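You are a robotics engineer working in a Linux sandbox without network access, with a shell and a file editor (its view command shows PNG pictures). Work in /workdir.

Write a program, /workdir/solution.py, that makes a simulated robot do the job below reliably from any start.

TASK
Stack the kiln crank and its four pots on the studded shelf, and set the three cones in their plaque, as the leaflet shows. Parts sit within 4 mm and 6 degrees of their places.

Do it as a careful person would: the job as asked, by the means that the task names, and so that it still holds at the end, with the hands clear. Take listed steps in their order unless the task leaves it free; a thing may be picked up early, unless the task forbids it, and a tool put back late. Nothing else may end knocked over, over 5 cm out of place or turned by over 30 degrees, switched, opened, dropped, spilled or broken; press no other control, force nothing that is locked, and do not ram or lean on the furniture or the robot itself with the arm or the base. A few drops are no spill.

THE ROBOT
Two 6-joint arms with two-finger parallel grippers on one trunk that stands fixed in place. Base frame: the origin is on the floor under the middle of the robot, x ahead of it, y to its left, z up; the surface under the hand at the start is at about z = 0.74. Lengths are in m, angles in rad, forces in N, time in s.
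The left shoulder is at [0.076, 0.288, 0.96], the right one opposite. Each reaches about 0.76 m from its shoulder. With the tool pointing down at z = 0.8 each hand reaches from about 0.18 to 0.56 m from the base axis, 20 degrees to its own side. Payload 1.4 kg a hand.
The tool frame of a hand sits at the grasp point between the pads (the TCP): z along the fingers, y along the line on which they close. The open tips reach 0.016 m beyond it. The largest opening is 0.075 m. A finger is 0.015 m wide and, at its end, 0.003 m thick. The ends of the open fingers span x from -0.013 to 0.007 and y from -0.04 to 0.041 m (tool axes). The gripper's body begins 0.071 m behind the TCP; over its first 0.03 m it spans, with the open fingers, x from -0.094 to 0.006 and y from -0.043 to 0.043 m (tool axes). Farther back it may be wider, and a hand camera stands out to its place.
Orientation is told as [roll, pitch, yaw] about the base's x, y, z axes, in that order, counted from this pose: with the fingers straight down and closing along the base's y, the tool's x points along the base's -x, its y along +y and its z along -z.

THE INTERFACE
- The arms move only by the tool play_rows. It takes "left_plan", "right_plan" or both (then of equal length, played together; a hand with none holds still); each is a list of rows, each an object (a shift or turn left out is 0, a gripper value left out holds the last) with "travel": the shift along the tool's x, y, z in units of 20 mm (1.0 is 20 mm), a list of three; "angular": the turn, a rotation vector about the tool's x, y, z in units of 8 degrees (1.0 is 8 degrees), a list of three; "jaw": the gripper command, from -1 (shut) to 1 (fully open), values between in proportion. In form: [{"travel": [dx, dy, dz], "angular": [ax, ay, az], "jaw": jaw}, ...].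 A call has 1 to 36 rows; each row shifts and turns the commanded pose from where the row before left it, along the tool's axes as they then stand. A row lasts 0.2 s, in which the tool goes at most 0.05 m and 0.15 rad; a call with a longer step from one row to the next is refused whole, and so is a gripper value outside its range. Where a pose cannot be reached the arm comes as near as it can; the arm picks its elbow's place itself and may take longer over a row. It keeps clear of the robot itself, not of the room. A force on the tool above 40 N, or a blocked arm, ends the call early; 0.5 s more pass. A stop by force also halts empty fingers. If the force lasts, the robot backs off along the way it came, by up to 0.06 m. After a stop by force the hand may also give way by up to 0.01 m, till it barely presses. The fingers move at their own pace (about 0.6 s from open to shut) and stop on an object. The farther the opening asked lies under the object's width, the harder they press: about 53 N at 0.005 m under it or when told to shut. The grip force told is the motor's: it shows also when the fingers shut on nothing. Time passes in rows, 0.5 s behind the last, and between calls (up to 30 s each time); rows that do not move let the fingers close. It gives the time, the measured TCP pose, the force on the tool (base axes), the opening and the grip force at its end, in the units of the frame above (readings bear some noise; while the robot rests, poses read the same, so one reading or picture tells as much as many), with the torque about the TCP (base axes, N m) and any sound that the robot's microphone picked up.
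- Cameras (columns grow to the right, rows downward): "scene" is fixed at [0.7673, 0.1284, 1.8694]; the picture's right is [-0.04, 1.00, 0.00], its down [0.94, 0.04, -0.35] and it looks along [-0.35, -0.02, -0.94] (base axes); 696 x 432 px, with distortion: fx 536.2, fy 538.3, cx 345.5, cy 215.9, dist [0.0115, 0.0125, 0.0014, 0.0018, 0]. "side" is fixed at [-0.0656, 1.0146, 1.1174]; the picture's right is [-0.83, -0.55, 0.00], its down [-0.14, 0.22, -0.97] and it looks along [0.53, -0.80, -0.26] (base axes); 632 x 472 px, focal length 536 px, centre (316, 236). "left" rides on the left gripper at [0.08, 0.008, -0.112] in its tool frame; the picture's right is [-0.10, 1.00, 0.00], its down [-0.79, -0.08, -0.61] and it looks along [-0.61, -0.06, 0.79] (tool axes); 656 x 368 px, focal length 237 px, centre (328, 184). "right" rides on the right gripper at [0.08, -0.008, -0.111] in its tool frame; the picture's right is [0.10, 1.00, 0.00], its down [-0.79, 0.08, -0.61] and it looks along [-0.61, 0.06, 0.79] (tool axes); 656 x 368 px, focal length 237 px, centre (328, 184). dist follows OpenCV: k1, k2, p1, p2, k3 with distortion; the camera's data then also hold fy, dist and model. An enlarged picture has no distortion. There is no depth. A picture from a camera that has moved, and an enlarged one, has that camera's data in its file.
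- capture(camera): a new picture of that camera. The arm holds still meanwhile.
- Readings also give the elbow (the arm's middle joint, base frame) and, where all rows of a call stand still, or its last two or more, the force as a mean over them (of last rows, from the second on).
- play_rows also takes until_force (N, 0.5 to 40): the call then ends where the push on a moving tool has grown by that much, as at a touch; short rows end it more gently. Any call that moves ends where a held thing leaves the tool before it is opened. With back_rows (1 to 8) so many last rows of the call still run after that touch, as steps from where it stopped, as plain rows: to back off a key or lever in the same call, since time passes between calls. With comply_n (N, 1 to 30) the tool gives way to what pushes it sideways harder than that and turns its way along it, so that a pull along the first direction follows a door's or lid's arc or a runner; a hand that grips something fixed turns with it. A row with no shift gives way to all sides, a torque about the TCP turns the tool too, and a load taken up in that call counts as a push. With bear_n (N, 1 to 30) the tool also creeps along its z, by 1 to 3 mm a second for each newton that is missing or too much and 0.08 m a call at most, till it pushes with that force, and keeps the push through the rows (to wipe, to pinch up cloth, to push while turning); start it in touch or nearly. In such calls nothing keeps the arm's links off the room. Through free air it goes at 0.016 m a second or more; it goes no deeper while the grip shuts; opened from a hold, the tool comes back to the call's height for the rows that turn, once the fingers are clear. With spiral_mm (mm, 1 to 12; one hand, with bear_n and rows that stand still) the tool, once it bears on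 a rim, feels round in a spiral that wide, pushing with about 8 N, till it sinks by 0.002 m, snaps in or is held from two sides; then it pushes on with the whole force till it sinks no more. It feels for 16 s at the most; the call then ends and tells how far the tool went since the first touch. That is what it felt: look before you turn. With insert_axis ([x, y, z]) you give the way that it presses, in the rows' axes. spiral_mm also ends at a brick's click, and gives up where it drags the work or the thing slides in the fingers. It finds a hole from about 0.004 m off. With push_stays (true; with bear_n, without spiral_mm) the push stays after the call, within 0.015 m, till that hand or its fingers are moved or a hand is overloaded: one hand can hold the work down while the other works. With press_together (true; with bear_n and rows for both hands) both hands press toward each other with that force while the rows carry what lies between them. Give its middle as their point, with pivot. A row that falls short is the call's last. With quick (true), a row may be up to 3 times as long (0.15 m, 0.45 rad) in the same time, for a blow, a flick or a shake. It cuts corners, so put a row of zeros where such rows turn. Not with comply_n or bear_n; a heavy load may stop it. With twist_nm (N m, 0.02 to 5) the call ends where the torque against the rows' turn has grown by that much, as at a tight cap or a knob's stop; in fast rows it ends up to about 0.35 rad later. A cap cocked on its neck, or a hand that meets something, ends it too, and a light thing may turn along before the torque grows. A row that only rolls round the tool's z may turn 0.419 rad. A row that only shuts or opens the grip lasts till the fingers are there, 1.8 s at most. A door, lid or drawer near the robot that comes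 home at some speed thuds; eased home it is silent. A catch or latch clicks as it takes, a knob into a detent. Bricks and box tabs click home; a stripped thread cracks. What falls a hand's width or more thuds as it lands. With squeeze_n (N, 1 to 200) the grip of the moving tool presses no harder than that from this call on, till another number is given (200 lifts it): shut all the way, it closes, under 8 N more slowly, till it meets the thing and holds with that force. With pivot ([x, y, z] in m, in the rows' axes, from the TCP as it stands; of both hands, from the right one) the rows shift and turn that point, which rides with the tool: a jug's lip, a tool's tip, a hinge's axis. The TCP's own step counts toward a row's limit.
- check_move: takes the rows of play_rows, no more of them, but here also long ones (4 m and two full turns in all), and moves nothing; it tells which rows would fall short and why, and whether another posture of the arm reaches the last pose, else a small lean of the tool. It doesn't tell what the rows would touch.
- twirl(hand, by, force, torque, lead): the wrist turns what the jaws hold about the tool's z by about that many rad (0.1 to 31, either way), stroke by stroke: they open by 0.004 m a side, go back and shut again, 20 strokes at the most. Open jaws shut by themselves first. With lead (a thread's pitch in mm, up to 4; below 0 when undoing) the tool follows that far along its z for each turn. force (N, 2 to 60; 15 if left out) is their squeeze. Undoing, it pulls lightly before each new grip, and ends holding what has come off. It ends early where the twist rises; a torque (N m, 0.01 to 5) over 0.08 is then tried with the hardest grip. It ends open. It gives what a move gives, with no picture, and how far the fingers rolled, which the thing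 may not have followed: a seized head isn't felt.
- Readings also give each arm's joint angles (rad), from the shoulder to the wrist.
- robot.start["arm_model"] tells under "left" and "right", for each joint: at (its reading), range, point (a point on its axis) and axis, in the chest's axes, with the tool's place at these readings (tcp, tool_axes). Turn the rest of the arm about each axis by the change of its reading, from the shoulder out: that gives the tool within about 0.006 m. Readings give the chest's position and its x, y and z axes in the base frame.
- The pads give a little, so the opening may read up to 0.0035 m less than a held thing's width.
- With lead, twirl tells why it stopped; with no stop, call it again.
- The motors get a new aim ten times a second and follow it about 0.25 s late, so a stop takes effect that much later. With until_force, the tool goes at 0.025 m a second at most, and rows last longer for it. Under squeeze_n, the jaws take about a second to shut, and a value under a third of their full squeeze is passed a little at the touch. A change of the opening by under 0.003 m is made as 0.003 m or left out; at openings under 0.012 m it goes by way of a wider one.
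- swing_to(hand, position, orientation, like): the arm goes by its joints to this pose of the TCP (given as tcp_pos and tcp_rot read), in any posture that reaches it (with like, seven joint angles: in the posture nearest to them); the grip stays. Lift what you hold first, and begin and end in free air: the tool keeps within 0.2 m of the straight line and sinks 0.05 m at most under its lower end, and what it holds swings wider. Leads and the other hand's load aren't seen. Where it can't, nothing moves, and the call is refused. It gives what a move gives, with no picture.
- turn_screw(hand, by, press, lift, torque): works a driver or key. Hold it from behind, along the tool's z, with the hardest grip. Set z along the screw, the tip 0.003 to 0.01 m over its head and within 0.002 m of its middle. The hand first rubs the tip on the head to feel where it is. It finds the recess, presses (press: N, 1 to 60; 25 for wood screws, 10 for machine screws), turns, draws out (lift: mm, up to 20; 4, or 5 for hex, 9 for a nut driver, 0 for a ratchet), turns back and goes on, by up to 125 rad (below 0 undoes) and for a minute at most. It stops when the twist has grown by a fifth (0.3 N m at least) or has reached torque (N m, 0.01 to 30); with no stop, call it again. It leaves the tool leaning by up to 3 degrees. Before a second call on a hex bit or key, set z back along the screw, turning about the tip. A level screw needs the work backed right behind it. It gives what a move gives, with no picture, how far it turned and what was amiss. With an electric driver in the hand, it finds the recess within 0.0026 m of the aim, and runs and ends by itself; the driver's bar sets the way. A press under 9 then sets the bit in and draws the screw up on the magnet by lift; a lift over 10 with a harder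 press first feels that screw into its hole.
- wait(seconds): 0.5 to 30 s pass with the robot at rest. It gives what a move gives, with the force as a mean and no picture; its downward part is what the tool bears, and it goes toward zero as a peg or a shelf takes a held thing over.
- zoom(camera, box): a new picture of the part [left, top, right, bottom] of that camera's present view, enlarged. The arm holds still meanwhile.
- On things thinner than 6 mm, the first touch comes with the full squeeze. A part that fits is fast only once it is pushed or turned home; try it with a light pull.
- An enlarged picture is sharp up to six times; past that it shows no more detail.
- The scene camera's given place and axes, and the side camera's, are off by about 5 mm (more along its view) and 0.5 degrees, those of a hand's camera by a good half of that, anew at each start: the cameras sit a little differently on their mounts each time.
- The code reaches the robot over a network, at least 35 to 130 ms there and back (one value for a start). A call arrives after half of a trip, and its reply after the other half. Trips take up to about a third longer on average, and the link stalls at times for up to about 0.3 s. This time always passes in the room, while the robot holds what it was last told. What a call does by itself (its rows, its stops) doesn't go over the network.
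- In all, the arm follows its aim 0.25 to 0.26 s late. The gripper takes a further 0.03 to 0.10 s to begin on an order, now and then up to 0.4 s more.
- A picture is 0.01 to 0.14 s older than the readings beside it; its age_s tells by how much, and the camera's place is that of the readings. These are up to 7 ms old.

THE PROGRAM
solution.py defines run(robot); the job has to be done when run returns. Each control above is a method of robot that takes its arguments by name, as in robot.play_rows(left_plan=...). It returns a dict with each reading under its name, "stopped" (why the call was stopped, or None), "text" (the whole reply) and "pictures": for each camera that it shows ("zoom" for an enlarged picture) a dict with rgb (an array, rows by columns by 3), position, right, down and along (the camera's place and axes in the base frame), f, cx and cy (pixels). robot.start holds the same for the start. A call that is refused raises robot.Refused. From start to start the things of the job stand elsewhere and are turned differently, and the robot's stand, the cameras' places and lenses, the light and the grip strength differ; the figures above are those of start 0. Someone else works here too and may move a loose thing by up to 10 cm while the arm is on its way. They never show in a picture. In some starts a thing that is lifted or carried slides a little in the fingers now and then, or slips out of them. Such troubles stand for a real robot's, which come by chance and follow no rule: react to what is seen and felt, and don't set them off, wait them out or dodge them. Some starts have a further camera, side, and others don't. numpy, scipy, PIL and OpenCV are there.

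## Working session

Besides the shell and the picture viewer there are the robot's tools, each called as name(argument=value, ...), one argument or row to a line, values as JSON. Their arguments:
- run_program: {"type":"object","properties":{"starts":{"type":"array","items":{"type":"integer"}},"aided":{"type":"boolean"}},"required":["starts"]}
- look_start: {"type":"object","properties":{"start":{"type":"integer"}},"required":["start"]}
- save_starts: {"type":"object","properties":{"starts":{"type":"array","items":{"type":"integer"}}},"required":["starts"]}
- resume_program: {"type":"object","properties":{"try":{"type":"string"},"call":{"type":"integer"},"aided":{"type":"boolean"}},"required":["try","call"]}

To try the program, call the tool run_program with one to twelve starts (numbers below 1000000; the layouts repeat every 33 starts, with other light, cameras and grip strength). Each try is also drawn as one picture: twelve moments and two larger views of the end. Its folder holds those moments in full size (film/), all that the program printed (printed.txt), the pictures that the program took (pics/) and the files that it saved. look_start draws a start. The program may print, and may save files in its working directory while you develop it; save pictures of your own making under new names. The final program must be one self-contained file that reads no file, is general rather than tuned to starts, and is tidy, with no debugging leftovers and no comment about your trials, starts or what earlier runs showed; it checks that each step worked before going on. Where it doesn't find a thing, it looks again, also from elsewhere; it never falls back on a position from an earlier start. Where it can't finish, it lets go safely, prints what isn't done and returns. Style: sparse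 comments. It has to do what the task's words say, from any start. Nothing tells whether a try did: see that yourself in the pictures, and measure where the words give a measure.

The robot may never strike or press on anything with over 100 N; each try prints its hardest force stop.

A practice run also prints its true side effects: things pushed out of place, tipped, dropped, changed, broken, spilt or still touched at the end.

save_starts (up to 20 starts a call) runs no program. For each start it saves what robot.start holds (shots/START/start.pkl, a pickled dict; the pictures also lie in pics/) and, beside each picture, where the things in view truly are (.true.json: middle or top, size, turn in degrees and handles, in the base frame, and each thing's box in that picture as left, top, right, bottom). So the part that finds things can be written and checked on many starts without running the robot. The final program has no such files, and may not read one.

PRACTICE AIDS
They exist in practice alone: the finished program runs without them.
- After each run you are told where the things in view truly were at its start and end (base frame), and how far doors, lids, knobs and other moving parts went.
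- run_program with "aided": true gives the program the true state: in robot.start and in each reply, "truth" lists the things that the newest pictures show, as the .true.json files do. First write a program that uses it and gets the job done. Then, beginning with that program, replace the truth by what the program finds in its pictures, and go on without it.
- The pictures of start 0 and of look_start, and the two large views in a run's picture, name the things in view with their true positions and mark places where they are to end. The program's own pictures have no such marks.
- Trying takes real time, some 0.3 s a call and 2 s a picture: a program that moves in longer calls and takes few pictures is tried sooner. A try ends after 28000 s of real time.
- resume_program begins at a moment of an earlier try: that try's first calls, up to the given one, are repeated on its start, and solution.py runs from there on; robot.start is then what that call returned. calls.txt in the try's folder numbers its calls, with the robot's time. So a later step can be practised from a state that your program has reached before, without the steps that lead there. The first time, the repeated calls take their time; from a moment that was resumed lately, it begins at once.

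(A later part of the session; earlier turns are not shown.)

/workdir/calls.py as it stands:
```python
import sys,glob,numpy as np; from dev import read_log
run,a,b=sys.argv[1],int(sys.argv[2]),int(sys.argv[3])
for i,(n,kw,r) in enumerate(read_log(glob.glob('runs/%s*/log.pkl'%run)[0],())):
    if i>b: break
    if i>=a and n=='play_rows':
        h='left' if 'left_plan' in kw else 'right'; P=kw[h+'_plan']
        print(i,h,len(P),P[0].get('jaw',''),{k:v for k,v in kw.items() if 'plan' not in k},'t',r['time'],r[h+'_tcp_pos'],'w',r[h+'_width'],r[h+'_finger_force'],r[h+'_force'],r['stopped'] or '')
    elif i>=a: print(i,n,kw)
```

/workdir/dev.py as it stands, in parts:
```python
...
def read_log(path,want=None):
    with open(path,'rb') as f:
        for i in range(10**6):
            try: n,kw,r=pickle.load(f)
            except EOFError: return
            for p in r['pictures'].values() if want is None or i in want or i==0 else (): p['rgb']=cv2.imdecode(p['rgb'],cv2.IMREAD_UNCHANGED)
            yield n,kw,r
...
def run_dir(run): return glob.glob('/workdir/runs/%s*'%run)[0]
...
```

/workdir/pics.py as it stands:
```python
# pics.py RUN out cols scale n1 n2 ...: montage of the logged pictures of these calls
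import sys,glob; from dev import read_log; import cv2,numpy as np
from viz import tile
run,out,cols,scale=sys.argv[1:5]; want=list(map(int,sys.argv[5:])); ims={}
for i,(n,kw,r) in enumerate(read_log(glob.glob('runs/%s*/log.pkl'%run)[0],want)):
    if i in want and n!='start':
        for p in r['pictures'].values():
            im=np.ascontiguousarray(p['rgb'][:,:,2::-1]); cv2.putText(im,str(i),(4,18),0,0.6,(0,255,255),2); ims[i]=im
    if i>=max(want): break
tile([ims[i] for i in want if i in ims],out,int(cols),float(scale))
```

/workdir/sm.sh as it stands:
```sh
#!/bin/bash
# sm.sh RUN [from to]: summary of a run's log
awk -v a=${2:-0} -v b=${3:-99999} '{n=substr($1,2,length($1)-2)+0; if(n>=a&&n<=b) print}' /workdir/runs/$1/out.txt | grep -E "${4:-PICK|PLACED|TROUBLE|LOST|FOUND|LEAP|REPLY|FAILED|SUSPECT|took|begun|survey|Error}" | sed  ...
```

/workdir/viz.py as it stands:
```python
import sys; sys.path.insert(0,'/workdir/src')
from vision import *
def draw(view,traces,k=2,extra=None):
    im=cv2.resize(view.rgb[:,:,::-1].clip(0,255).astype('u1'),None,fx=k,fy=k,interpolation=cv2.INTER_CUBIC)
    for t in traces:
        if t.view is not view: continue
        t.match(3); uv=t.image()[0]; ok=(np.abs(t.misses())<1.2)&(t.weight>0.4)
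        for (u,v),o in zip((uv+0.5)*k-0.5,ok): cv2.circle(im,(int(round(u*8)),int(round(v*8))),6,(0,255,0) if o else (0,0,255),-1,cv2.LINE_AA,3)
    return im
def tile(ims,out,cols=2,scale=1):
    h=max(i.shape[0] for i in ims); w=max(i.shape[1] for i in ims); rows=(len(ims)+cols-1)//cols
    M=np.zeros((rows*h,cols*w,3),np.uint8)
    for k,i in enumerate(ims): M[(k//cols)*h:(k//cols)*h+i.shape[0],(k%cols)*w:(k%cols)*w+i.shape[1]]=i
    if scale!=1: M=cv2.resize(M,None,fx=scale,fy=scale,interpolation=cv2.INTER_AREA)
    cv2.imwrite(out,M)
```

run_program(
  starts=[1,2,3,4,5,6,7,13],
  aided=true,
)

```text
start 1: the program ran to its end; ended at 1222 s after 664 calls; force stops 0; side effects: none; picture: runs/017_start1/film.png
truly, at the start (base frame, m): studded kiln shelf middle [0.487, 0.089, 0.752], turned -93.0 degrees; blue sake cup middle [0.521, -0.374, 0.768], turned 110.0 degrees; tall crank pillar middle [0.497, -0.159, 0.785], turned 83.0 degrees; tall crank pillar middle [0.474, -0.288, 0.785], turned -91.0 degrees; tall crank pillar middle [0.478, -0.228, 0.785], turned -150.0 degrees; three-armed setter middle [0.338, 0.304, 0.746], turned -85.0 degrees; pink ramekin middle [0.543, -0.26, 0.755], turned -175.0 degrees; short crank pillar middle [0.344, -0.226, 0.77], turned 113.0 degrees; short crank pillar middle [0.399, -0.263, 0.77], turned 82.0 degrees; short crank pillar middle [0.586, -0.111, 0.77], turned 30.0 degrees; three-armed setter middle [0.516, 0.31, 0.746], turned 97.0 degrees; green ramekin middle [0.319, -0.339, 0.755], turned 156.0 degrees; short crank pillar middle [0.486, -0.091, 0.77], turned 111.0 degrees; short crank pillar middle [0.565, -0.178, 0.77], turned 172.0 degrees; short crank pillar middle [0.335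, 0.014, 0.77], turned 156.0 degrees; three-armed setter middle [0.329, 0.485, 0.746], turned -86.0 degrees
truly, at the end (base frame, m): studded kiln shelf middle [0.487, 0.089, 0.752], turned -93.0 degrees; blue sake cup middle [0.509, 0.088, 0.784], turned 168.0 degrees; tall crank pillar middle [0.581, 0.085, 0.801], turned 111.0 degrees; tall crank pillar middle [0.477, 0.152, 0.801], turned -49.0 degrees; tall crank pillar middle [0.471, 0.027, 0.801], turned -123.0 degrees; three-armed setter middle [0.53, 0.087, 0.936], turned -93.0 degrees; pink ramekin middle [0.509, 0.089, 0.853], turned -147.0 degrees; short crank pillar middle [0.472, 0.028, 0.92], turned 140.0 degrees; short crank pillar middle [0.472, 0.027, 0.868], turned 124.0 degrees; short crank pillar middle [0.583, 0.084, 0.92], turned 42.0 degrees; three-armed setter middle [0.501, 0.104, 0.832], turned 27.0 degrees; green ramekin middle [0.511, 0.088, 0.905], turned 153.0 degrees; short crank pillar middle [0.582, 0.084, 0.868], turned 154.0 degrees; short crank pillar middle [0.478, 0.153, 0.92], turned -161.0 degrees; short crank pillar middle [0.478, 0.152, 0.868], turned 138.0 degrees; three-armed setter middle [0.501, 0.072, 0.884], turned 147.0 degrees
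Done.

start 2: the program ran to its end; ended at 1331 s after 735 calls; force stops 0; side effects: none; picture: runs/017_start2/film.png
truly, at the start (base frame, m): studded kiln shelf middle [0.583, 0.051, 0.752], turned -86.0 degrees; blue sake cup middle [0.667, -0.402, 0.768], turned -82.0 degrees; tall crank pillar middle [0.581, -0.098, 0.785], turned -5.0 degrees; tall crank pillar middle [0.644, -0.131, 0.785], turned -166.0 degrees; tall crank pillar middle [0.538, -0.227, 0.785], turned -93.0 degrees; three-armed setter middle [0.44, 0.272, 0.746], turned -103.0 degrees; pink ramekin middle [0.546, -0.422, 0.755], turned 100.0 degrees; short crank pillar middle [0.657, -0.214, 0.77], turned 107.0 degrees; short crank pillar middle [0.416, -0.095, 0.77], turned 164.0 degrees; short crank pillar middle [0.694, -0.148, 0.77], turned 75.0 degrees; three-armed setter middle [0.634, 0.284, 0.746], turned -90.0 degrees; green ramekin middle [0.465, -0.323, 0.755], turned 67.0 degrees; short crank pillar middle [0.427, 0.014, 0.77], turned 36.0 degrees; short crank pillar middle [0.397, -0.361, 0.77], turned -27.0 degrees; short crank pillar middle [0.669, -0.306, 0.77], turned 144.0 degrees; three-armed setter middle [0.516, 0.484, 0.746], turned -109.0 degrees
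truly, at the end (base frame, m): studded kiln shelf middle [0.583, 0.051, 0.752], turned -86.0 degrees; blue sake cup middle [0.605, 0.054, 0.784], turned -32.0 degrees; tall crank pillar middle [0.677, 0.058, 0.801], turned 29.0 degrees; tall crank pillar middle [0.565, 0.113, 0.801], turned -132.0 degrees; tall crank pillar middle [0.574, -0.013, 0.801], turned -73.0 degrees; three-armed setter middle [0.624, 0.054, 0.832], turned -86.0 degrees; pink ramekin middle [0.607, 0.054, 0.853], turned 135.0 degrees; short crank pillar middle [0.565, 0.112, 0.868], turned 141.0 degrees; short crank pillar middle [0.575, -0.013, 0.868], turned 154.0 degrees; short crank pillar middle [0.566, 0.112, 0.92], turned 109.0 degrees; three-armed setter middle [0.625, 0.053, 0.936], turned -85.0 degrees; green ramekin middle [0.608, 0.053, 0.905], turned 165.0 degrees; short crank pillar middle [0.678, 0.058, 0.868], turned 71.0 degrees; short crank pillar middle [0.679, 0.058, 0.92], turned 68.0 degrees; short crank pillar middle [0.576, -0.013, 0.92], turned 164.0 degrees; three-armed setter middle [0.598, 0.035, 0.884], turned 154.0 degrees
Setback: the setter is not where it was
Setback: the setter is not where it was
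Done.

start 3: the program ran to its end; ended at 1184 s after 671 calls; force stops 0; side effects: none; picture: runs/017_start3/film.png
truly, at the start (base frame, m): studded kiln shelf middle [0.52, 0.109, 0.752], turned -93.0 degrees; blue sake cup middle [0.603, -0.308, 0.768], turned -88.0 degrees; tall crank pillar middle [0.309, -0.042, 0.785], turned -89.0 degrees; tall crank pillar middle [0.467, -0.244, 0.785], turned -1.0 degrees; tall crank pillar middle [0.545, -0.152, 0.785], turned -111.0 degrees; three-armed setter middle [0.39, 0.328, 0.746], turned -91.0 degrees; pink ramekin middle [0.549, -0.082, 0.755], turned -177.0 degrees; short crank pillar middle [0.409, -0.188, 0.77], turned 142.0 degrees; short crank pillar middle [0.324, -0.198, 0.77], turned -55.0 degrees; short crank pillar middle [0.606, -0.381, 0.77], turned -161.0 degrees; three-armed setter middle [0.594, 0.324, 0.746], turned -87.0 degrees; green ramekin middle [0.384, -0.32, 0.755], turned 115.0 degrees; short crank pillar middle [0.368, 0.066, 0.77], turned 57.0 degrees; short crank pillar middle [0.631, -0.086, 0.77], turned -22.0 degrees; short crank pillar middle [0.523, -0.213, 0.77], turned -104.0 degrees; three-armed setter middle [0.471, 0.527, 0.746], turned -26.0 degrees
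truly, at the end (base frame, m): studded kiln shelf middle [0.52, 0.109, 0.752], turned -93.0 degrees; blue sake cup middle [0.543, 0.107, 0.784], turned -78.0 degrees; tall crank pillar middle [0.614, 0.104, 0.801], turned -48.0 degrees; tall crank pillar middle [0.503, 0.047, 0.801], turned 10.0 degrees; tall crank pillar middle [0.511, 0.172, 0.801], turned -85.0 degrees; three-armed setter middle [0.561, 0.106, 0.936], turned -93.0 degrees; pink ramekin middle [0.544, 0.107, 0.853], turned -151.0 degrees; short crank pillar middle [0.504, 0.048, 0.868], turned 138.0 degrees; short crank pillar middle [0.615, 0.103, 0.868], turned -14.0 degrees; short crank pillar middle [0.503, 0.048, 0.92], turned -120.0 degrees; three-armed setter middle [0.562, 0.107, 0.884], turned -94.0 degrees; green ramekin middle [0.543, 0.11, 0.905], turned 141.0 degrees; short crank pillar middle [0.511, 0.172, 0.868], turned 68.0 degrees; short crank pillar middle [0.511, 0.172, 0.92], turned 4.0 degrees; short crank pillar middle [0.616, 0.103, 0.92], turned -48.0 degrees; three-armed setter middle [0.561, 0.106, 0.832], turned -93.0 degrees
Setback: the blue is not where it was
Done.

start 4: the program ran to its end; ended at 3942 s after 1546 calls; force stops 0; side effects: none; picture: runs/017_start4/film.png
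truly, at the start (base frame, m): studded kiln shelf middle [0.525, 0.2, 0.752], turned -90.0 degrees; blue sake cup middle [0.585, -0.146, 0.768], turned -75.0 degrees; tall crank pillar middle [0.455, 0.067, 0.785], turned 52.0 degrees; tall crank pillar middle [0.378, -0.127, 0.785], turned -50.0 degrees; tall crank pillar middle [0.497, -0.189, 0.785], turned 106.0 degrees; three-armed setter middle [0.402, 0.447, 0.746], turned 92.0 degrees; pink ramekin middle [0.449, -0.109, 0.755], turned 118.0 degrees; short crank pillar middle [0.524, -0.016, 0.77], turned -127.0 degrees; short crank pillar middle [0.365, 0.001, 0.77], turned 43.0 degrees; short crank pillar middle [0.602, 0.034, 0.77], turned -114.0 degrees; three-armed setter middle [0.568, 0.431, 0.746], turned -91.0 degrees; green ramekin middle [0.342, -0.2, 0.755], turned 168.0 degrees; short crank pillar middle [0.313, 0.331, 0.77], turned -162.0 degrees; short crank pillar middle [0.437, -0.262, 0.77], turned 145.0 degrees; short crank pillar middle [0.435, 0.018, 0.77], turned 168.0 degrees; three-armed setter middle [0.51, 0.679, 0.746], turned -25.0 degrees
truly, at the end (base frame, m): studded kiln shelf middle [0.525, 0.2, 0.752], turned -90.0 degrees; blue sake cup middle [0.548, 0.2, 0.784], turned -90.0 degrees; tall crank pillar middle [0.618, 0.2, 0.801], turned 65.0 degrees; tall crank pillar middle [0.511, 0.262, 0.801], turned -7.0 degrees; tall crank pillar middle [0.512, 0.137, 0.801], turned 136.0 degrees; three-armed setter middle [0.538, 0.216, 0.832], turned 30.0 degrees; pink ramekin middle [0.545, 0.2, 0.853], turned 168.0 degrees; short crank pillar middle [0.734, 0.263, 0.753], turned 56.0 degrees; short crank pillar middle [0.53, 0.313, 0.776], turned -9.0 degrees; short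 crank pillar middle [0.418, 0.479, 0.753], turned -173.0 degrees; three-armed setter middle [0.573, 0.297, 0.769], turned 158.0 degrees; green ramekin middle [0.538, 0.408, 0.767], turned 128.0 degrees; short crank pillar middle [0.618, 0.199, 0.868], turned 134.0 degrees; short crank pillar middle [0.52, 0.32, 0.752], turned -90.0 degrees; short crank pillar middle [0.429, 0.037, 0.77], turned 167.0 degrees; three-armed setter middle [0.51, 0.679, 0.746], turned -25.0 degrees
Setback: a pose is out of reach
Setback: the stack has come apart
Setback: the stack has come apart
Setback: the stack has come apart
Setback: the short is not where it was
Setback: no pink was found
Setback: no arm can bring the pink to its place
Setback: no pink was found
Setback: a pose is out of reach
Setback: a pose is out of reach
Setback: the setter is not where it was
Setback: the stack has come apart
Setback: the setter is not where it was
Setback: a pose is out of reach
Setback: the short has shifted
Not done: the short part is not in its place, nor what follows it in the leaflet.

start 5: the program ran to its end; ended at 1069 s after 656 calls; force stops 0; side effects: none; picture: runs/017_start5/film.png
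truly, at the start (base frame, m): studded kiln shelf middle [0.432, 0.207, 0.752], turned -85.0 degrees; blue sake cup middle [0.507, 0.041, 0.768], turned 93.0 degrees; tall crank pillar middle [0.326, 0.052, 0.785], turned -63.0 degrees; tall crank pillar middle [0.382, -0.16, 0.785], turned 26.0 degrees; tall crank pillar middle [0.456, -0.031, 0.785], turned -83.0 degrees; three-armed setter middle [0.298, 0.412, 0.746], turned -90.0 degrees; pink ramekin middle [0.273, -0.154, 0.755], turned 175.0 degrees; short crank pillar middle [0.214, 0.116, 0.77], turned 169.0 degrees; short crank pillar middle [0.398, -0.003, 0.77], turned 147.0 degrees; short crank pillar middle [0.275, 0.111, 0.77], turned 165.0 degrees; three-armed setter middle [0.464, 0.412, 0.746], turned -89.0 degrees; green ramekin middle [0.406, -0.245, 0.755], turned -138.0 degrees; short crank pillar middle [0.276, -0.262, 0.77], turned 56.0 degrees; short crank pillar middle [0.241, 0.168, 0.77], turned -111.0 degrees; short crank pillar middle [0.334, -0.038, 0.77], turned -152.0 degrees; three-armed setter middle [0.333, 0.612, 0.746], turned -133.0 degrees
truly, at the end (base frame, m): studded kiln shelf middle [0.432, 0.207, 0.752], turned -85.0 degrees; blue sake cup middle [0.455, 0.209, 0.784], turned 114.0 degrees; tall crank pillar middle [0.526, 0.215, 0.801], turned -28.0 degrees; tall crank pillar middle [0.414, 0.269, 0.801], turned 76.0 degrees; tall crank pillar middle [0.424, 0.144, 0.801], turned -63.0 degrees; three-armed setter middle [0.448, 0.192, 0.832], turned 155.0 degrees; pink ramekin middle [0.455, 0.209, 0.853], turned -135.0 degrees; short crank pillar middle [0.414, 0.268, 0.92], turned -36.0 degrees; short crank pillar middle [0.527, 0.215, 0.868], turned -162.0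 degrees; short crank pillar middle [0.425, 0.144, 0.868], turned 155.0 degrees; three-armed setter middle [0.474, 0.211, 0.936], turned -85.0 degrees; green ramekin middle [0.456, 0.208, 0.905], turned -88.0 degrees; short crank pillar middle [0.527, 0.215, 0.92], turned 121.0 degrees; short crank pillar middle [0.425, 0.145, 0.92], turned -91.0 degrees; short crank pillar middle [0.414, 0.268, 0.868], turned -132.0 degrees; three-armed setter middle [0.447, 0.192, 0.884], turned 155.0 degrees
Done.

start 6: the program ran to its end; ended at 1519 s after 869 calls; force stops 0; side effects: none; picture: runs/017_start6/film.png
truly, at the start (base frame, m): studded kiln shelf middle [0.578, 0.09, 0.752], turned 3.0 degrees; blue sake cup middle [0.667, -0.352, 0.768], turned -110.0 degrees; tall crank pillar middle [0.665, -0.206, 0.785], turned 74.0 degrees; tall crank pillar middle [0.614, -0.153, 0.785], turned -44.0 degrees; tall crank pillar middle [0.535, -0.231, 0.785], turned -127.0 degrees; three-armed setter middle [0.461, 0.314, 0.746], turned -88.0 degrees; pink ramekin middle [0.406, -0.298, 0.755], turned -83.0 degrees; short crank pillar middle [0.371, -0.222, 0.77], turned -51.0 degrees; short crank pillar middle [0.532, -0.16, 0.77], turned 45.0 degrees; short crank pillar middle [0.487, -0.387, 0.77], turned 149.0 degrees; three-armed setter middle [0.655, 0.305, 0.746], turned -86.0 degrees; green ramekin middle [0.581, -0.378, 0.755], turned -82.0 degrees; short crank pillar middle [0.438, 0.011, 0.77], turned -4.0 degrees; short crank pillar middle [0.52, -0.109, 0.77], turned -169.0 degrees; short crank pillar middle [0.614, -0.069, 0.77], turned 131.0 degrees; three-armed setter middle [0.632, 0.494, 0.746], turned -98.0 degrees
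truly, at the end (base frame, m): studded kiln shelf middle [0.578, 0.089, 0.752], turned 3.0 degrees; blue sake cup middle [0.577, 0.112, 0.784], turned -48.0 degrees; tall crank pillar middle [0.641, 0.078, 0.801], turned 92.0 degrees; tall crank pillar middle [0.517, 0.073, 0.801], turned -26.0 degrees; tall crank pillar middle [0.575, 0.183, 0.801], turned -79.0 degrees; three-armed setter middle [0.593, 0.103, 0.832], turned -117.0 degrees; pink ramekin middle [0.579, 0.113, 0.853], turned -65.0 degrees; short crank pillar middle [0.642, 0.078, 0.868], turned -18.0 degrees; short crank pillar middle [0.642, 0.078, 0.92], turned 77.0 degrees; short crank pillar middle [0.518, 0.073, 0.92], turned -163.0 degrees; three-armed setter middle [0.595, 0.102, 0.884], turned -118.0 degrees; green ramekin middle [0.578, 0.112, 0.905], turned -64.0 degrees; short crank pillar middle [0.576, 0.183, 0.868], turned 29.0 degrees; short crank pillar middle [0.517, 0.073, 0.868], turned -151.0 degrees; short crank pillar middle [0.576, 0.183, 0.92], turned 119.0 degrees; three-armed setter middle [0.595, 0.103, 0.936], turned -118.0 degrees
Setback: the left arm has no free way
Setback: the left arm has no free way
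Setback: the left arm has no free way
Done.

start 7: the program ran to its end; ended at 1464 s after 694 calls; force stops 0; side effects: none; picture: runs/017_start7/film.png
truly, at the start (base frame, m): studded kiln shelf middle [0.44, 0.116, 0.752], turned -91.0 degrees; blue sake cup middle [0.218, -0.288, 0.768], turned -171.0 degrees; tall crank pillar middle [0.333, -0.214, 0.785], turned -172.0 degrees; tall crank pillar middle [0.443, -0.299, 0.785], turned -89.0 degrees; tall crank pillar middle [0.454, -0.087, 0.785], turned 128.0 degrees; three-armed setter middle [0.272, 0.329, 0.746], turned -89.0 degrees; pink ramekin middle [0.39, -0.37, 0.755], turned -149.0 degrees; short crank pillar middle [0.529, -0.095, 0.77], turned -164.0 degrees; short crank pillar middle [0.309, -0.343, 0.77], turned 60.0 degrees; short crank pillar middle [0.291, 0.026, 0.77], turned 113.0 degrees; three-armed setter middle [0.442, 0.343, 0.746], turned -84.0 degrees; green ramekin middle [0.483, -0.208, 0.755], turned -123.0 degrees; short crank pillar middle [0.243, -0.084, 0.77], turned 51.0 degrees; short crank pillar middle [0.29, 0.141, 0.77], turned -75.0 degrees; short crank pillar middle [0.497, -0.024, 0.77], turned 148.0 degrees; three-armed setter middle [0.387, 0.536, 0.746], turned 14.0 degrees
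truly, at the end (base frame, m): studded kiln shelf middle [0.44, 0.116, 0.752], turned -91.0 degrees; blue sake cup middle [0.462, 0.116, 0.784], turned -93.0 degrees; tall crank pillar middle [0.427, 0.178, 0.801], turned -130.0 degrees; tall crank pillar middle [0.426, 0.053, 0.801], turned -39.0 degrees; tall crank pillar middle [0.534, 0.115, 0.801], turned 174.0 degrees; three-armed setter middle [0.272, 0.329, 0.746], turned -89.0 degrees; pink ramekin middle [0.46, 0.112, 0.853], turned -62.0 degrees; short crank pillar middle [0.528, -0.091, 0.77], turned -164.0 degrees; short crank pillar middle [0.426, 0.053, 0.868], turned 137.0 degrees; short crank pillar middle [0.427, 0.177, 0.868], turned 91.0 degrees; three-armed setter middle [0.481, 0.115, 0.884], turned -90.0 degrees; green ramekin middle [0.483, -0.208, 0.755], turned -123.0 degrees; short crank pillar middle [0.534, 0.115, 0.868], turned 117.0 degrees; short crank pillar middle [0.279, 0.148, 0.77], turned -90.0 degrees; short crank pillar middle [0.492, -0.029, 0.77], turned 131.0 degrees; three-armed setter middle [0.48, 0.115, 0.832], turned -90.0 degrees
Setback: the pink is not where it was
Setback: the short has slid in the fingers
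Setback: the stack has come apart
Setback: a pose is out of reach
Setback: the stack has come apart
Setback: a pose is out of reach
Setback: the pink is not where it was
Setback: no pink was found
Setback: no pink was found
Setback: no arm can bring the pink to its place
Setback: no arm can bring the pink to its place
Setback: no arm can bring the pink to its place
Setback: no arm can bring the pink to its place
Setback: no arm can bring the pink to its place
Setback: no arm can bring the pink to its place
Setback: no arm can bring the pink to its place
Setback: no arm can bring the pink to its place
Not done: the pink part is not in its place, nor what follows it in the leaflet.

start 13: the program ran to its end; ended at 2806 s after 1151 calls; force stops 1, the hardest at 40 N; side effects: none; picture: runs/017_start13/film.png
truly, at the start (base frame, m): studded kiln shelf middle [0.622, 0.037, 0.752], turned -93.0 degrees; blue sake cup middle [0.662, -0.362, 0.768], turned -140.0 degrees; tall crank pillar middle [0.418, -0.007, 0.785], turned -146.0 degrees; tall crank pillar middle [0.41, -0.152, 0.785], turned -171.0 degrees; tall crank pillar middle [0.652, -0.287, 0.785], turned -63.0 degrees; three-armed setter middle [0.498, 0.247, 0.746], turned -81.0 degrees; pink ramekin middle [0.563, -0.127, 0.755], turned 81.0 degrees; short crank pillar middle [0.563, -0.264, 0.77], turned 160.0 degrees; short crank pillar middle [0.644, -0.447, 0.77], turned -118.0 degrees; short crank pillar middle [0.422, -0.408, 0.77], turned 38.0 degrees; three-armed setter middle [0.68, 0.251, 0.746], turned -83.0 degrees; green ramekin middle [0.575, -0.37, 0.755], turned -85.0 degrees; short crank pillar middle [0.405, 0.059, 0.77], turned 155.0 degrees; short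 crank pillar middle [0.404, -0.21, 0.77], turned 18.0 degrees; short crank pillar middle [0.696, -0.162, 0.77], turned -23.0 degrees; three-armed setter middle [0.545, 0.462, 0.746], turned 22.0 degrees
truly, at the end (base frame, m): studded kiln shelf middle [0.622, 0.037, 0.752], turned -93.0 degrees; blue sake cup middle [0.644, 0.036, 0.784], turned -127.0 degrees; tall crank pillar middle [0.612, 0.1, 0.801], turned -119.0 degrees; tall crank pillar middle [0.717, 0.033, 0.801], turned -144.0 degrees; tall crank pillar middle [0.606, -0.024, 0.801], turned -34.0 degrees; three-armed setter middle [0.664, 0.035, 0.832], turned -93.0 degrees; pink ramekin middle [0.646, 0.034, 0.853], turned 78.0 degrees; short crank pillar middle [0.613, 0.099, 0.92], turned -143.0 degrees; short crank pillar middle [0.606, -0.024, 0.868], turned -75.0 degrees; short crank pillar middle [0.718, 0.031, 0.92], turned 111.0 degrees; three-armed setter middle [0.665, 0.034, 0.936], turned -93.0 degrees; green ramekin middle [0.647, 0.037, 0.905], turned -88.0 degrees; short crank pillar middle [0.612, 0.1, 0.868], turned 167.0 degrees; short crank pillar middle [0.718, 0.032, 0.868], turned 61.0 degrees; short crank pillar middle [0.606, -0.024, 0.92], turned -9.0 degrees; three-armed setter middle [0.664, 0.034, 0.884], turned -93.0 degrees
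Setback: the rack is not where it was
Setback: the left arm was stopped: stopped in row 1 (left hand): the force on the tool passed its limit at 40 N (the readings are from after the stop); the commanded pose is now the measured one
Setback: the red has shifted
Setback: the red has shifted
Setback: the red has shifted
Setback: the red has shifted
Setback: the red has shifted
Setback: no arm can bring the red to its place
Setback: no arm can bring the red to its place
Setback: no arm can bring the red to its place
Setback: no arm can bring the red to its place
Setback: no arm can bring the red to its place
Setback: no arm can bring the red to its place
Not done: the red part is not in its place, nor what follows it in the leaflet.
```

```bash
cd /workdir; ./sm.sh 017_start4 0 9999 | awk '/TROUBLE/{c++} c<3' | tail -22; echo; ./sm.sh 017_start7 0 9999 | head -70 | cut -c1-150
```

```text
[58] PLACED blue [0.8 0. 0. ] vs shelf [0.1 0.8 16. ] yaw -0.0 t=208
[58] PICK tall left [452.7 62.2 740. ] -> [616.6 195.6 756. ] tilt 35 pt [0. 0. 56.] cost 0.0+0.0
[90] PLACED tall [0.6 0.3 0. ] vs shelf [-0.1 72.4 16. ] yaw -0.0 t=269
[90] PICK tall left [376. -132.9 740. ] -> [508.8 133.3 756. ] tilt 28 pt [0. 0. 56.] cost 0.0+0.0
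[119] PLACED tall [-0.2 125.1 0. ] vs shelf [-62.6 -36.5 16. ] yaw 0.0 t=328
[119] PICK tall right [495.1 -195.4 740. ] -> [509.2 133.4 756. ] tilt 46 pt [0. 0. 56.] cost 0.0+0.0
[137] TROUBLE a pose is out of reach
[155] PLACED tall [0.2 0.4 0. ] vs shelf [61.4 -35.2 16. ] yaw -0.0 t=412
[155] PICK setter left [416.6 442.7 740. ] -> [544.9 196.8 826. ] tilt 10 pt [0. 44. 6.] cost 0.0+0.1
[185] PLACED setter [0.4 -0.8 0. ] vs shelf [0. 0.4 86. ] yaw -0.3 t=493
[185] PICK pink left [446.6 -114.4 740. ] -> [545.1 196. 838. ] tilt 28 pt [0. 0. 17.] cost 0.0+1.4
[211] PLACED pink [-0.1 -0. 0. ] vs shelf [-0.3 0.3 98. ] yaw -0.0 t=546
[211] PICK short left [522.2 -21.7 740. ] -> [616.7 195.9 838. ] tilt 35 pt [0. 0. 26.] cost 0.0+0.0
[244] PLACED short [0.9 0.2 0. ] vs shelf [-0.3 72.5 98. ] yaw -0.0 t=600
[244] PICK short left [362.5 -4.1 740. ] -> [509.4 133. 838. ] tilt 20 pt [0. 0. 26.] cost 0.0+0.1
[262] LEAP pink [3.8 -5.5 0. ] [0. 0. 0.] 0.30->0.80/171
[263] TROUBLE the stack has come apart
[280] PLACED short [-147.2 -138.2 -98. ] vs shelf [200.1 -182. 0. ] yaw 0.0 t=680
[280] PICK pink left [549. 190.6 838. ] -> [544.5 195.4 838. ] tilt 20 pt [0. 0. 17.] cost 1.9+1.4
[306] PLACED pink [0.4 0.3 0. ] vs shelf [0. 0.1 98. ] yaw 0.0 t=738
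[306] PICK short left [431.8 12.8 740. ] -> [509.2 133.3 838. ] tilt 28 pt [0. 0. 26.] cost 0.5+0.1
[325] LEAP pink [3. 3.4 0. ] [0. 0. 0.] 0.43->0.93/168

[13] survey 56s [180. -446.] {} vs truth 16/16 shift [1.4 -5.8] turn -0.5 rms 0.9 max 1.5
[30] begun 137s {} vs truth 16/16 shift [1.5 -5.9] turn -0.4 rms 1.0 max 1.6
[30] PICK blue right [221. -296. 740.] -> [242.5 -21. 740. ] tilt 0 pt [0. 0. 38.] cost 0.0+0.0
[57] PLACED blue [0.6 0.3 0. ] vs shelf [131.6 -219.5 0. ] yaw 0.0 t=209
[57] PICK blue left [243.1 -20.7 740. ] -> [462.9 110.5 756. ] tilt 10 pt [0. 0. 38.] cost 0.0+0.0
[85] PLACED blue [-0.6 0.9 0. ] vs shelf [-0.6 -0.5 16. ] yaw 0.0 t=287
[85] PICK tall left [456.1 -92.5 740. ] -> [534.8 110.6 756. ] tilt 35 pt [0. 0. 56.] cost 0.0+0.1
[114] PLACED tall [1.3 -0.4 0. ] vs shelf [0.8 73.4 16. ] yaw -0.0 t=346
[114] PICK tall left [336.1 -220.2 740. ] -> [426.7 173.6 756. ] tilt 35 pt [0. 0. 56.] cost 0.0+0.0
[142] PLACED tall [0.7 -0.4 0. ] vs shelf [-62.2 -35.7 16. ] yaw 0.0 t=398
[142] PICK tall right [446.4 -305.1 740. ] -> [426.9 48.6 756. ] tilt 20 pt [0. 0. 56.] cost 0.0+0.0
[175] PLACED tall [-0.8 0. 0. ] vs shelf [61.6 -36.5 16. ] yaw -0.0 t=465
[175] PICK setter left [388.4 514. 740. ] -> [463.1 111.1 826. ] tilt 10 pt [0. 44. 6.] cost 0.0+0.1
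[208] PLACED setter [0.5 -0.6 0. ] vs shelf [0.6 0.9 86. ] yaw -0.6 t=540
[208] PICK pink right [394.4 -377.2 740. ] -> [463.2 110.8 838. ] tilt 41 pt [0. 0. 17.] cost 0.0+1.4
[215] look r [-0.5 1.1 -0.2 0.6 1.6 0.9] 0.25/933 pink [0. 0. 0. 0. 0. 0.] 0.03/666 SUSPECT [('pink', '0.03/666')] 5s
[215] TROUBLE the pink is not where it was
[218] look r [-0.1 -0.2 0.2 0.1 -0.2 -0. ] 0.67/320 SUSPECT [('pink', '0.05/95')] 2s
[218] LOST pink [394.4 -377.2 740. ]
[218] FOUND pink [478.2 -399.7 740. ] lean 0
[218] PICK pink right [478.2 -399.7 740. ] -> [463.2 110.8 838. ] tilt 46 pt [0. 0. 17.] cost 0.5+1.4
[244] PLACED pink [0.5 2.2 0. ] vs shelf [-2.7 1.2 98. ] yaw -0.0 t=612
[244] PICK pink left [463.7 112.9 838. ] -> [463.3 110.5 838. ] tilt 20 pt [0. 0. 17.] cost 0.9+1.4
[274] PLACED pink [0. -0.4 0. ] vs shelf [0.8 0.5 98. ] yaw -0.0 t=680
[274] PICK short left [244.7 -90.5 740. ] -> [535.7 110.2 838. ] tilt 35 pt [0. 0. 26.] cost 0.0+0.1
[290] LEAP short [3.2 -0. -14.9] [-0.1 -5.9 -0. ] 0.32->0.76/321
[290] TROUBLE the short has slid in the fingers
[308] PLACED short [0.6 -0.8 0. ] vs shelf [1.4 73.2 98. ] yaw 0.0 t=752
[308] PICK short left [290. 135.6 740. ] -> [427.2 173.4 838. ] tilt 10 pt [0. 0. 26.] cost 0.5+0.0
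[326] LEAP pink [2.6 -2.4 0. ] [0. 0. 0.] 0.30->0.94/196
[327] TROUBLE the stack has come apart
[343] PLACED short [-148.3 -31.3 -98. ] vs shelf [-31. -184.1 0. ] yaw 0.0 t=840
[343] PICK pink right [466.5 107.9 838. ] -> [463.3 110.5 838. ] tilt 46 pt [0. 0. 17.] cost 1.9+1.4
[381] PLACED pink [1.1 1.6 0. ] vs shelf [-2.1 1.7 98. ] yaw -0.0 t=913
[381] PICK short right [498.2 -28.7 740. ] -> [426.3 47.9 838. ] tilt 28 pt [0. 0. 26.] cost 0.5+0.0
[400] TROUBLE a pose is out of reach
[420] PLACED short [65.6 -82.7 -98. ] vs shelf [144.1 29.1 0. ] yaw 0.0 t=992
[420] PICK short right [530.4 -100.6 740. ] -> [426.2 48.5 838. ] tilt 41 pt [0. 0. 26.] cost 1.0+0.0
[440] TROUBLE the stack has come apart
[463] PLACED short [103.3 -144.9 -98. ] vs shelf [205.2 67.1 0. ] yaw -0.0 t=1084
[463] PICK pink left [465.6 113.4 838. ] -> [462.7 109.2 838. ] tilt 20 pt [0. 0. 17.] cost 2.4+1.4
[495] PLACED pink [0.6 0. 0. ] vs shelf [1.4 0.7 98. ] yaw 0.0 t=1157
[495] PICK short left [292.3 20.4 740. ] -> [426.9 173.1 838. ] tilt 0 pt [0. 0. 26.] cost 1.0+0.0
[525] PLACED short [0.5 -0.7 0. ] vs shelf [-61.7 -35.4 98. ] yaw -0.0 t=1231
[525] PICK short right [312.2 -349.6 740. ] -> [426.2 48.1 838. ] tilt 20 pt [0. 0. 26.] cost 1.0+0.2
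[544] TROUBLE a pose is out of reach
[561] PLACED short [0.2 -0.5 0. ] vs shelf [62.2 -36. 98. ] yaw -0.0 t=1326
[561] PICK setter left [422.7 335.9 740. ] -> [463.4 110. 878. ] tilt 10 pt [0. 44. 6.] cost 0.7+0.1
[592] look l [0.2 -0.2 0.7 -1.2 -0.2 -2.1] 0.86/2767 setter [-1.2 -0.4 0. 0. 0. 10.1] 0.85/563 SUSPECT [('pink', '0.21/52')] 10s
[592] TROUBLE the pink is not where it was
[595] look l [0.2 0.3 0.5 -0.2 0.6 -1. ] 0.85/1106 SUSPECT [('pink', '0.35/16')] 3s
[595] LOST pink [463.5 109.5 838. ]
[631] TROUBLE no pink was found
[669] TROUBLE no pink was found
[684] FOUND pink [615.1 -45.6 768.1] lean 90
[684] TROUBLE no arm can bring the pink to its place
[686] TROUBLE no arm can bring the pink to its place
[688] TROUBLE no arm can bring the pink to its place
[689] TROUBLE no arm can bring the pink to its place
[690] TROUBLE no arm can bring the pink to its place
[691] TROUBLE no arm can bring the pink to its place
[692] TROUBLE no arm can bring the pink to its place
[693] TROUBLE no arm can bring the pink to its place
[694] took 1888s
```

View /workdir/runs/017_start4/film.png

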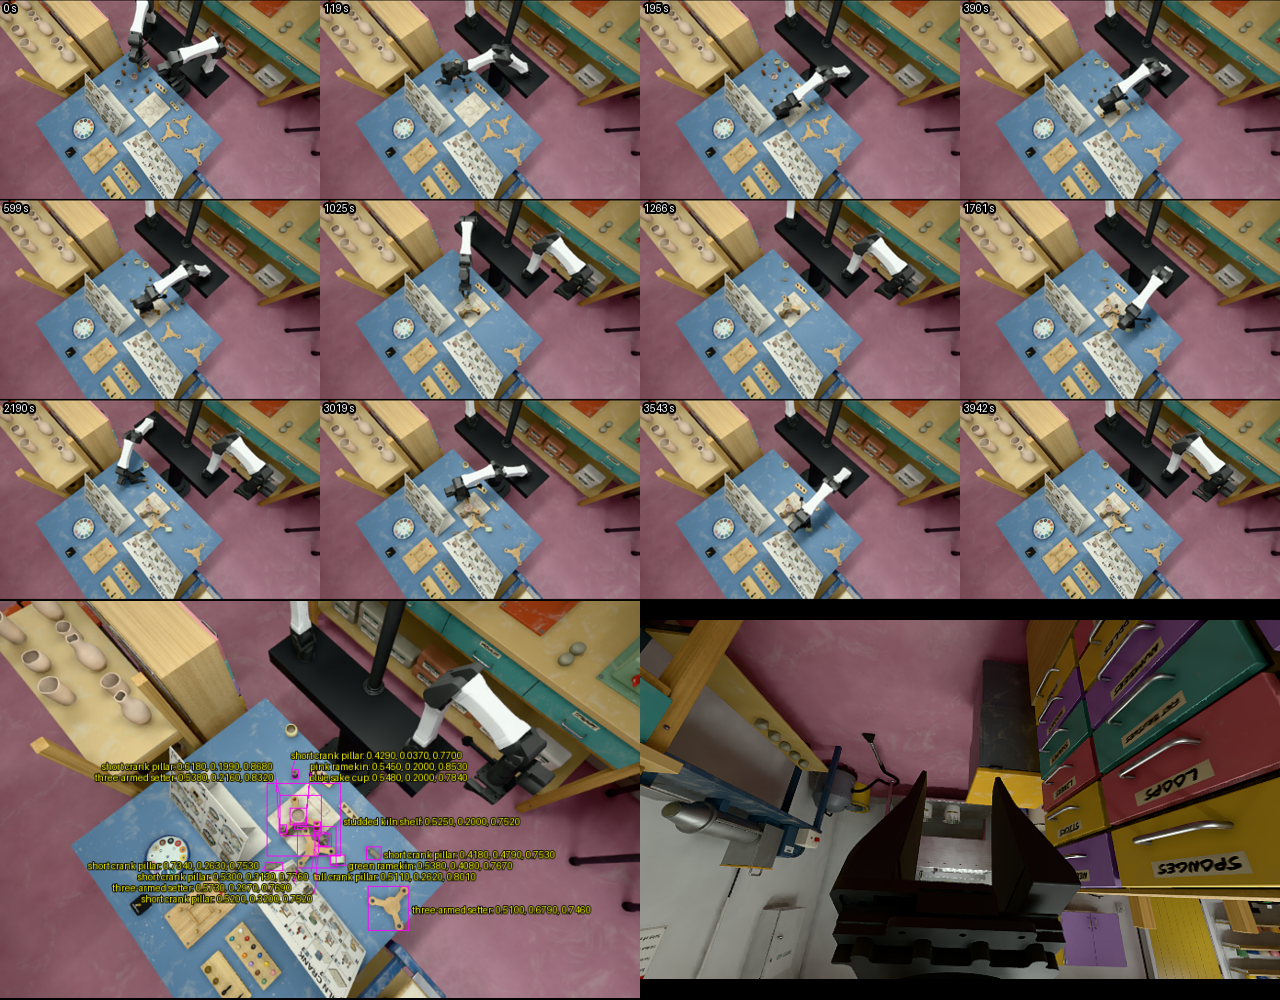

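```bash
cd /workdir && cat > moves.py <<'E'
# moves.py RUN [a b] [kind]: when things truly changed place (from the truth beside pictures), other than big carries
import sys,numpy as np; from dev import read_log,run_dir; from truth import NAMES
run=sys.argv[1]; a,b=map(int,sys.argv[2:4]); kinds=sys.argv[4].split(',') if len(sys.argv)>4 else None; last={}
for i,(n,kw,r) in enumerate(read_log(run_dir(run)+'/log.pkl',())):
    if i>b: break
    T=r.get('truth') or []
    if not r['pictures']: continue
    for t in T:
        k=NAMES.get(t['name']); c=np.array(t['centre'])*1000
        if kinds and k not in kinds: continue
        L=last.setdefault(k,[]); d=[np.linalg.norm(c-x[0]) for x in L]
        if d and min(d)<1.5: L[int(np.argmin(d))][1]=i; continue
        if i>=a: print(i,k,c.round().tolist(),'yaw',t['yaw'],'nearest old',(L[int(np.argmin(d))][0].round().tolist(),'last seen',L[int(np.argmin(d))][1]) if d else '')
        L.append([c,i])
E
python moves.py 017_start4 205 420 pink; echo; python moves.py 017_start7 236 600 pink
```

```text
210 pink [547.0, 200.0, 853.0] yaw 163.0 nearest old ([546.0, 201.0, 863.0], 'last seen', 204)
262 pink [551.0, 195.0, 853.0] yaw 171.0 nearest old ([547.0, 200.0, 853.0], 'last seen', 260)
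292 pink [548.0, 195.0, 891.0] yaw 171.0 nearest old ([546.0, 198.0, 885.0], 'last seen', 201)
295 pink [548.0, 199.0, 883.0] yaw 171.0 nearest old ([546.0, 198.0, 885.0], 'last seen', 201)
298 pink [548.0, 200.0, 863.0] yaw 171.0 nearest old ([546.0, 201.0, 863.0], 'last seen', 204)
325 pink [550.0, 204.0, 853.0] yaw 165.0 nearest old ([547.0, 200.0, 853.0], 'last seen', 323)
356 pink [547.0, 205.0, 891.0] yaw 166.0 nearest old ([546.0, 198.0, 885.0], 'last seen', 201)
362 pink [549.0, 199.0, 864.0] yaw 166.0 nearest old ([548.0, 200.0, 863.0], 'last seen', 299)
418 pink [549.0, 198.0, 853.0] yaw 170.0 nearest old ([547.0, 200.0, 853.0], 'last seen', 416)

236 pink [463.0, 116.0, 861.0] yaw -97.0 nearest old ([464.0, 116.0, 885.0], 'last seen', 234)
243 pink [463.0, 117.0, 853.0] yaw -97.0 nearest old ([463.0, 116.0, 861.0], 'last seen', 237)
260 pink [461.0, 118.0, 890.0] yaw -97.0 nearest old ([464.0, 116.0, 885.0], 'last seen', 234)
266 pink [463.0, 115.0, 863.0] yaw -68.0 nearest old ([463.0, 116.0, 861.0], 'last seen', 237)
273 pink [463.0, 115.0, 853.0] yaw -67.0 nearest old ([463.0, 117.0, 853.0], 'last seen', 255)
326 pink [466.0, 113.0, 853.0] yaw -63.0 nearest old ([463.0, 115.0, 853.0], 'last seen', 324)
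359 pink [463.0, 110.0, 887.0] yaw -63.0 nearest old ([464.0, 116.0, 885.0], 'last seen', 264)
362 pink [464.0, 116.0, 883.0] yaw -63.0 nearest old ([464.0, 116.0, 885.0], 'last seen', 264)
374 pink [462.0, 117.0, 862.0] yaw -63.0 nearest old ([463.0, 116.0, 861.0], 'last seen', 373)
439 pink [465.0, 119.0, 853.0] yaw -66.0 nearest old ([463.0, 117.0, 853.0], 'last seen', 437)
479 pink [464.0, 121.0, 891.0] yaw -66.0 nearest old ([461.0, 118.0, 890.0], 'last seen', 261)
591 pink [460.0, 112.0, 853.0] yaw -62.0 nearest old ([463.0, 115.0, 853.0], 'last seen', 583)
```

```bash
cd /workdir && python calls.py 017_start4 256 264; ./sm.sh 017_start4 256 264 . ; python pics.py 017_start4 tmp/a.png 2 1 259 260 262 263
```

```text
256 capture {'camera': 'left'}
257 zoom {'camera': 'left', 'box': [224, 121, 438, 242]}
258 left 23  {} t 467.0 [0.509, 0.2622, 0.9036] w 0.0238 27.5 [-2.1, -0.4, -0.7] 
259 capture {'camera': 'left'}
260 zoom {'camera': 'left', 'box': [190, 84, 471, 241]}
261 left 12  {} t 472.5 [0.508, 0.1336, 0.8883] w 0.0238 27.1 [-2.1, 0.8, -1.0] 
262 capture {'camera': 'left'}
263 zoom {'camera': 'left', 'box': [205, 100, 456, 241]}
264 wait {'seconds': 1.5}
[257] look l [-0.2 0. -0.3 -0.2 0.2 -0. ] 0.79/1344 short [0.8 -1. 0.5 -6.9 -7.3 -0.2] 0.60/338 4s
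[260] look l [0.4 -0.3 0.2 -0.6 0.1 -0. ] 0.82/2258 short [1.1 -0.5 0.6 -4.9 -15. -0.3] 0.59/281 7s
[261] shift miss [-0.7 0.4 -1.2] [-3.4 1.6 3. ] F [-2.1 0.8 -1. ]
[262] LEAP pink [3.8 -5.5 0. ] [0. 0. 0.] 0.30->0.80/171
[263] look l [-0.2 -0.3 0.3 -0.8 -0.1 -0.4] 0.77/2236 short [0.9 -0.4 0.6 -1.9 -9.3 -0.3] 0.57/310 5s
[263] TROUBLE the stack has come apart
```

```bash
cd /workdir && ./sm.sh 017_start7 575 596 . ; python calls.py 017_start7 583 592;  python pics.py 017_start7 tmp/a.png 2 1 576 577 582 583 591 592
```

```text
[575] shift miss [1. -0.1 1.8] [-1.7 -15.2 -1. ] F [0.1 0.5 -1.6]
[577] look l [-0.2 -0.3 0.2 -0.3 -1.4 -0.5] 0.89/1286 setter [0.2 -0.2 -0.1 -1.6 -7. 0.7] 0.87/408 4s
[580] look l [0.3 0.6 -0.4 1.1 2. 0.4] 0.87/2550 setter [0.2 -0.2 -0.2 -1. -8.1 2. ] 0.85/384 8s
[581] shift miss [0.8 -1.1 1.3] [-5.7 -2.1 1.3] F [4.6 -1.3 -0.1]
[583] look l [0.3 0.4 -0.1 0.2 0.3 0.4] 0.88/2548 setter [0.2 -0.2 -0.2 -1. -7.6 1.9] 0.88/383 6s
[584] shift miss [-0. -0.5 -0.6] [-0.7 -1.1 2.5] F [0. 0.6 -1.4]
[584] settle [0.1 -0.4 -0.6] in 1
[585] shift miss [0.6 -0.7 2.3] [-0.9 -1.5 0.4] F [-0.2 -0.2 -0.8]
[586] shift miss [-0.3 -0.6 0.1] [-1.6 -2. -0.6] F [-3.5 1.2 -2.1]
[587] shift miss [0.4 -0.8 0.3] [0.1 1.4 -0.5] F [0.4 0.1 -1.3]
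[588] shift miss [-1.2 -1. -1.2] [-0.3 2.6 0.4] F [0.3 -0.1 1.2]
[588] release at [464.5 110.8 877.3] force [0.3 -0.1 1.2]
[590] shift miss [-1. -0.5 -1.4] [-0.3 1.5 -0.2] F [-3.7 0.8 -1.3]
[592] look l [0.2 -0.2 0.7 -1.2 -0.2 -2.1] 0.86/2767 setter [-1.2 -0.4 0. 0. 0. 10.1] 0.85/563 SUSPECT [('pink', '0.21/52')] 10s
[592] TROUBLE the pink is not where it was
[594] shift miss [-1. 0.1 0.3] [1. 4.4 -0.3] F [-2.2 0.7 -1.3]
[595] look l [0.2 0.3 0.5 -0.2 0.6 -1. ] 0.85/1106 SUSPECT [('pink', '0.35/16')] 3s
[595] LOST pink [463.5 109.5 838. ]
583 zoom {'camera': 'left', 'box': [155, 58, 521, 263]}
584 left 2  {} t 1065.0 [0.4403, 0.1566, 0.9209] w 0.0215 42.8 [0.0, 0.6, -1.4] 
585 left 4  {} t 1066.4 [0.4396, 0.1568, 0.9109] w 0.0215 42.3 [-0.2, -0.2, -0.8] 
586 left 2  {} t 1067.5 [0.4406, 0.1571, 0.9113] w 0.0215 42.7 [-3.5, 1.2, -2.1] 
587 left 5  {} t 1069.1 [0.4398, 0.1568, 0.8968] w 0.0215 43.0 [0.4, 0.1, -1.3] 
588 left 2  {} t 1070.2 [0.4419, 0.1578, 0.8964] w 0.0215 42.7 [0.3, -0.1, 1.2] 
589 left 1 -0.17333333333333334 {'squeeze_n': 200} t 1071.3 [0.4416, 0.1566, 0.8967] w 0.0316 0.1 [-0.2, 0.1, 0.1] 
590 left 6  {} t 1073.1 [0.4428, 0.1585, 0.9303] w 0.0316 0.1 [-3.7, 0.8, -1.3] 
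591 capture {'camera': 'left'}
592 zoom {'camera': 'left', 'box': [174, 50, 495, 230]}
```

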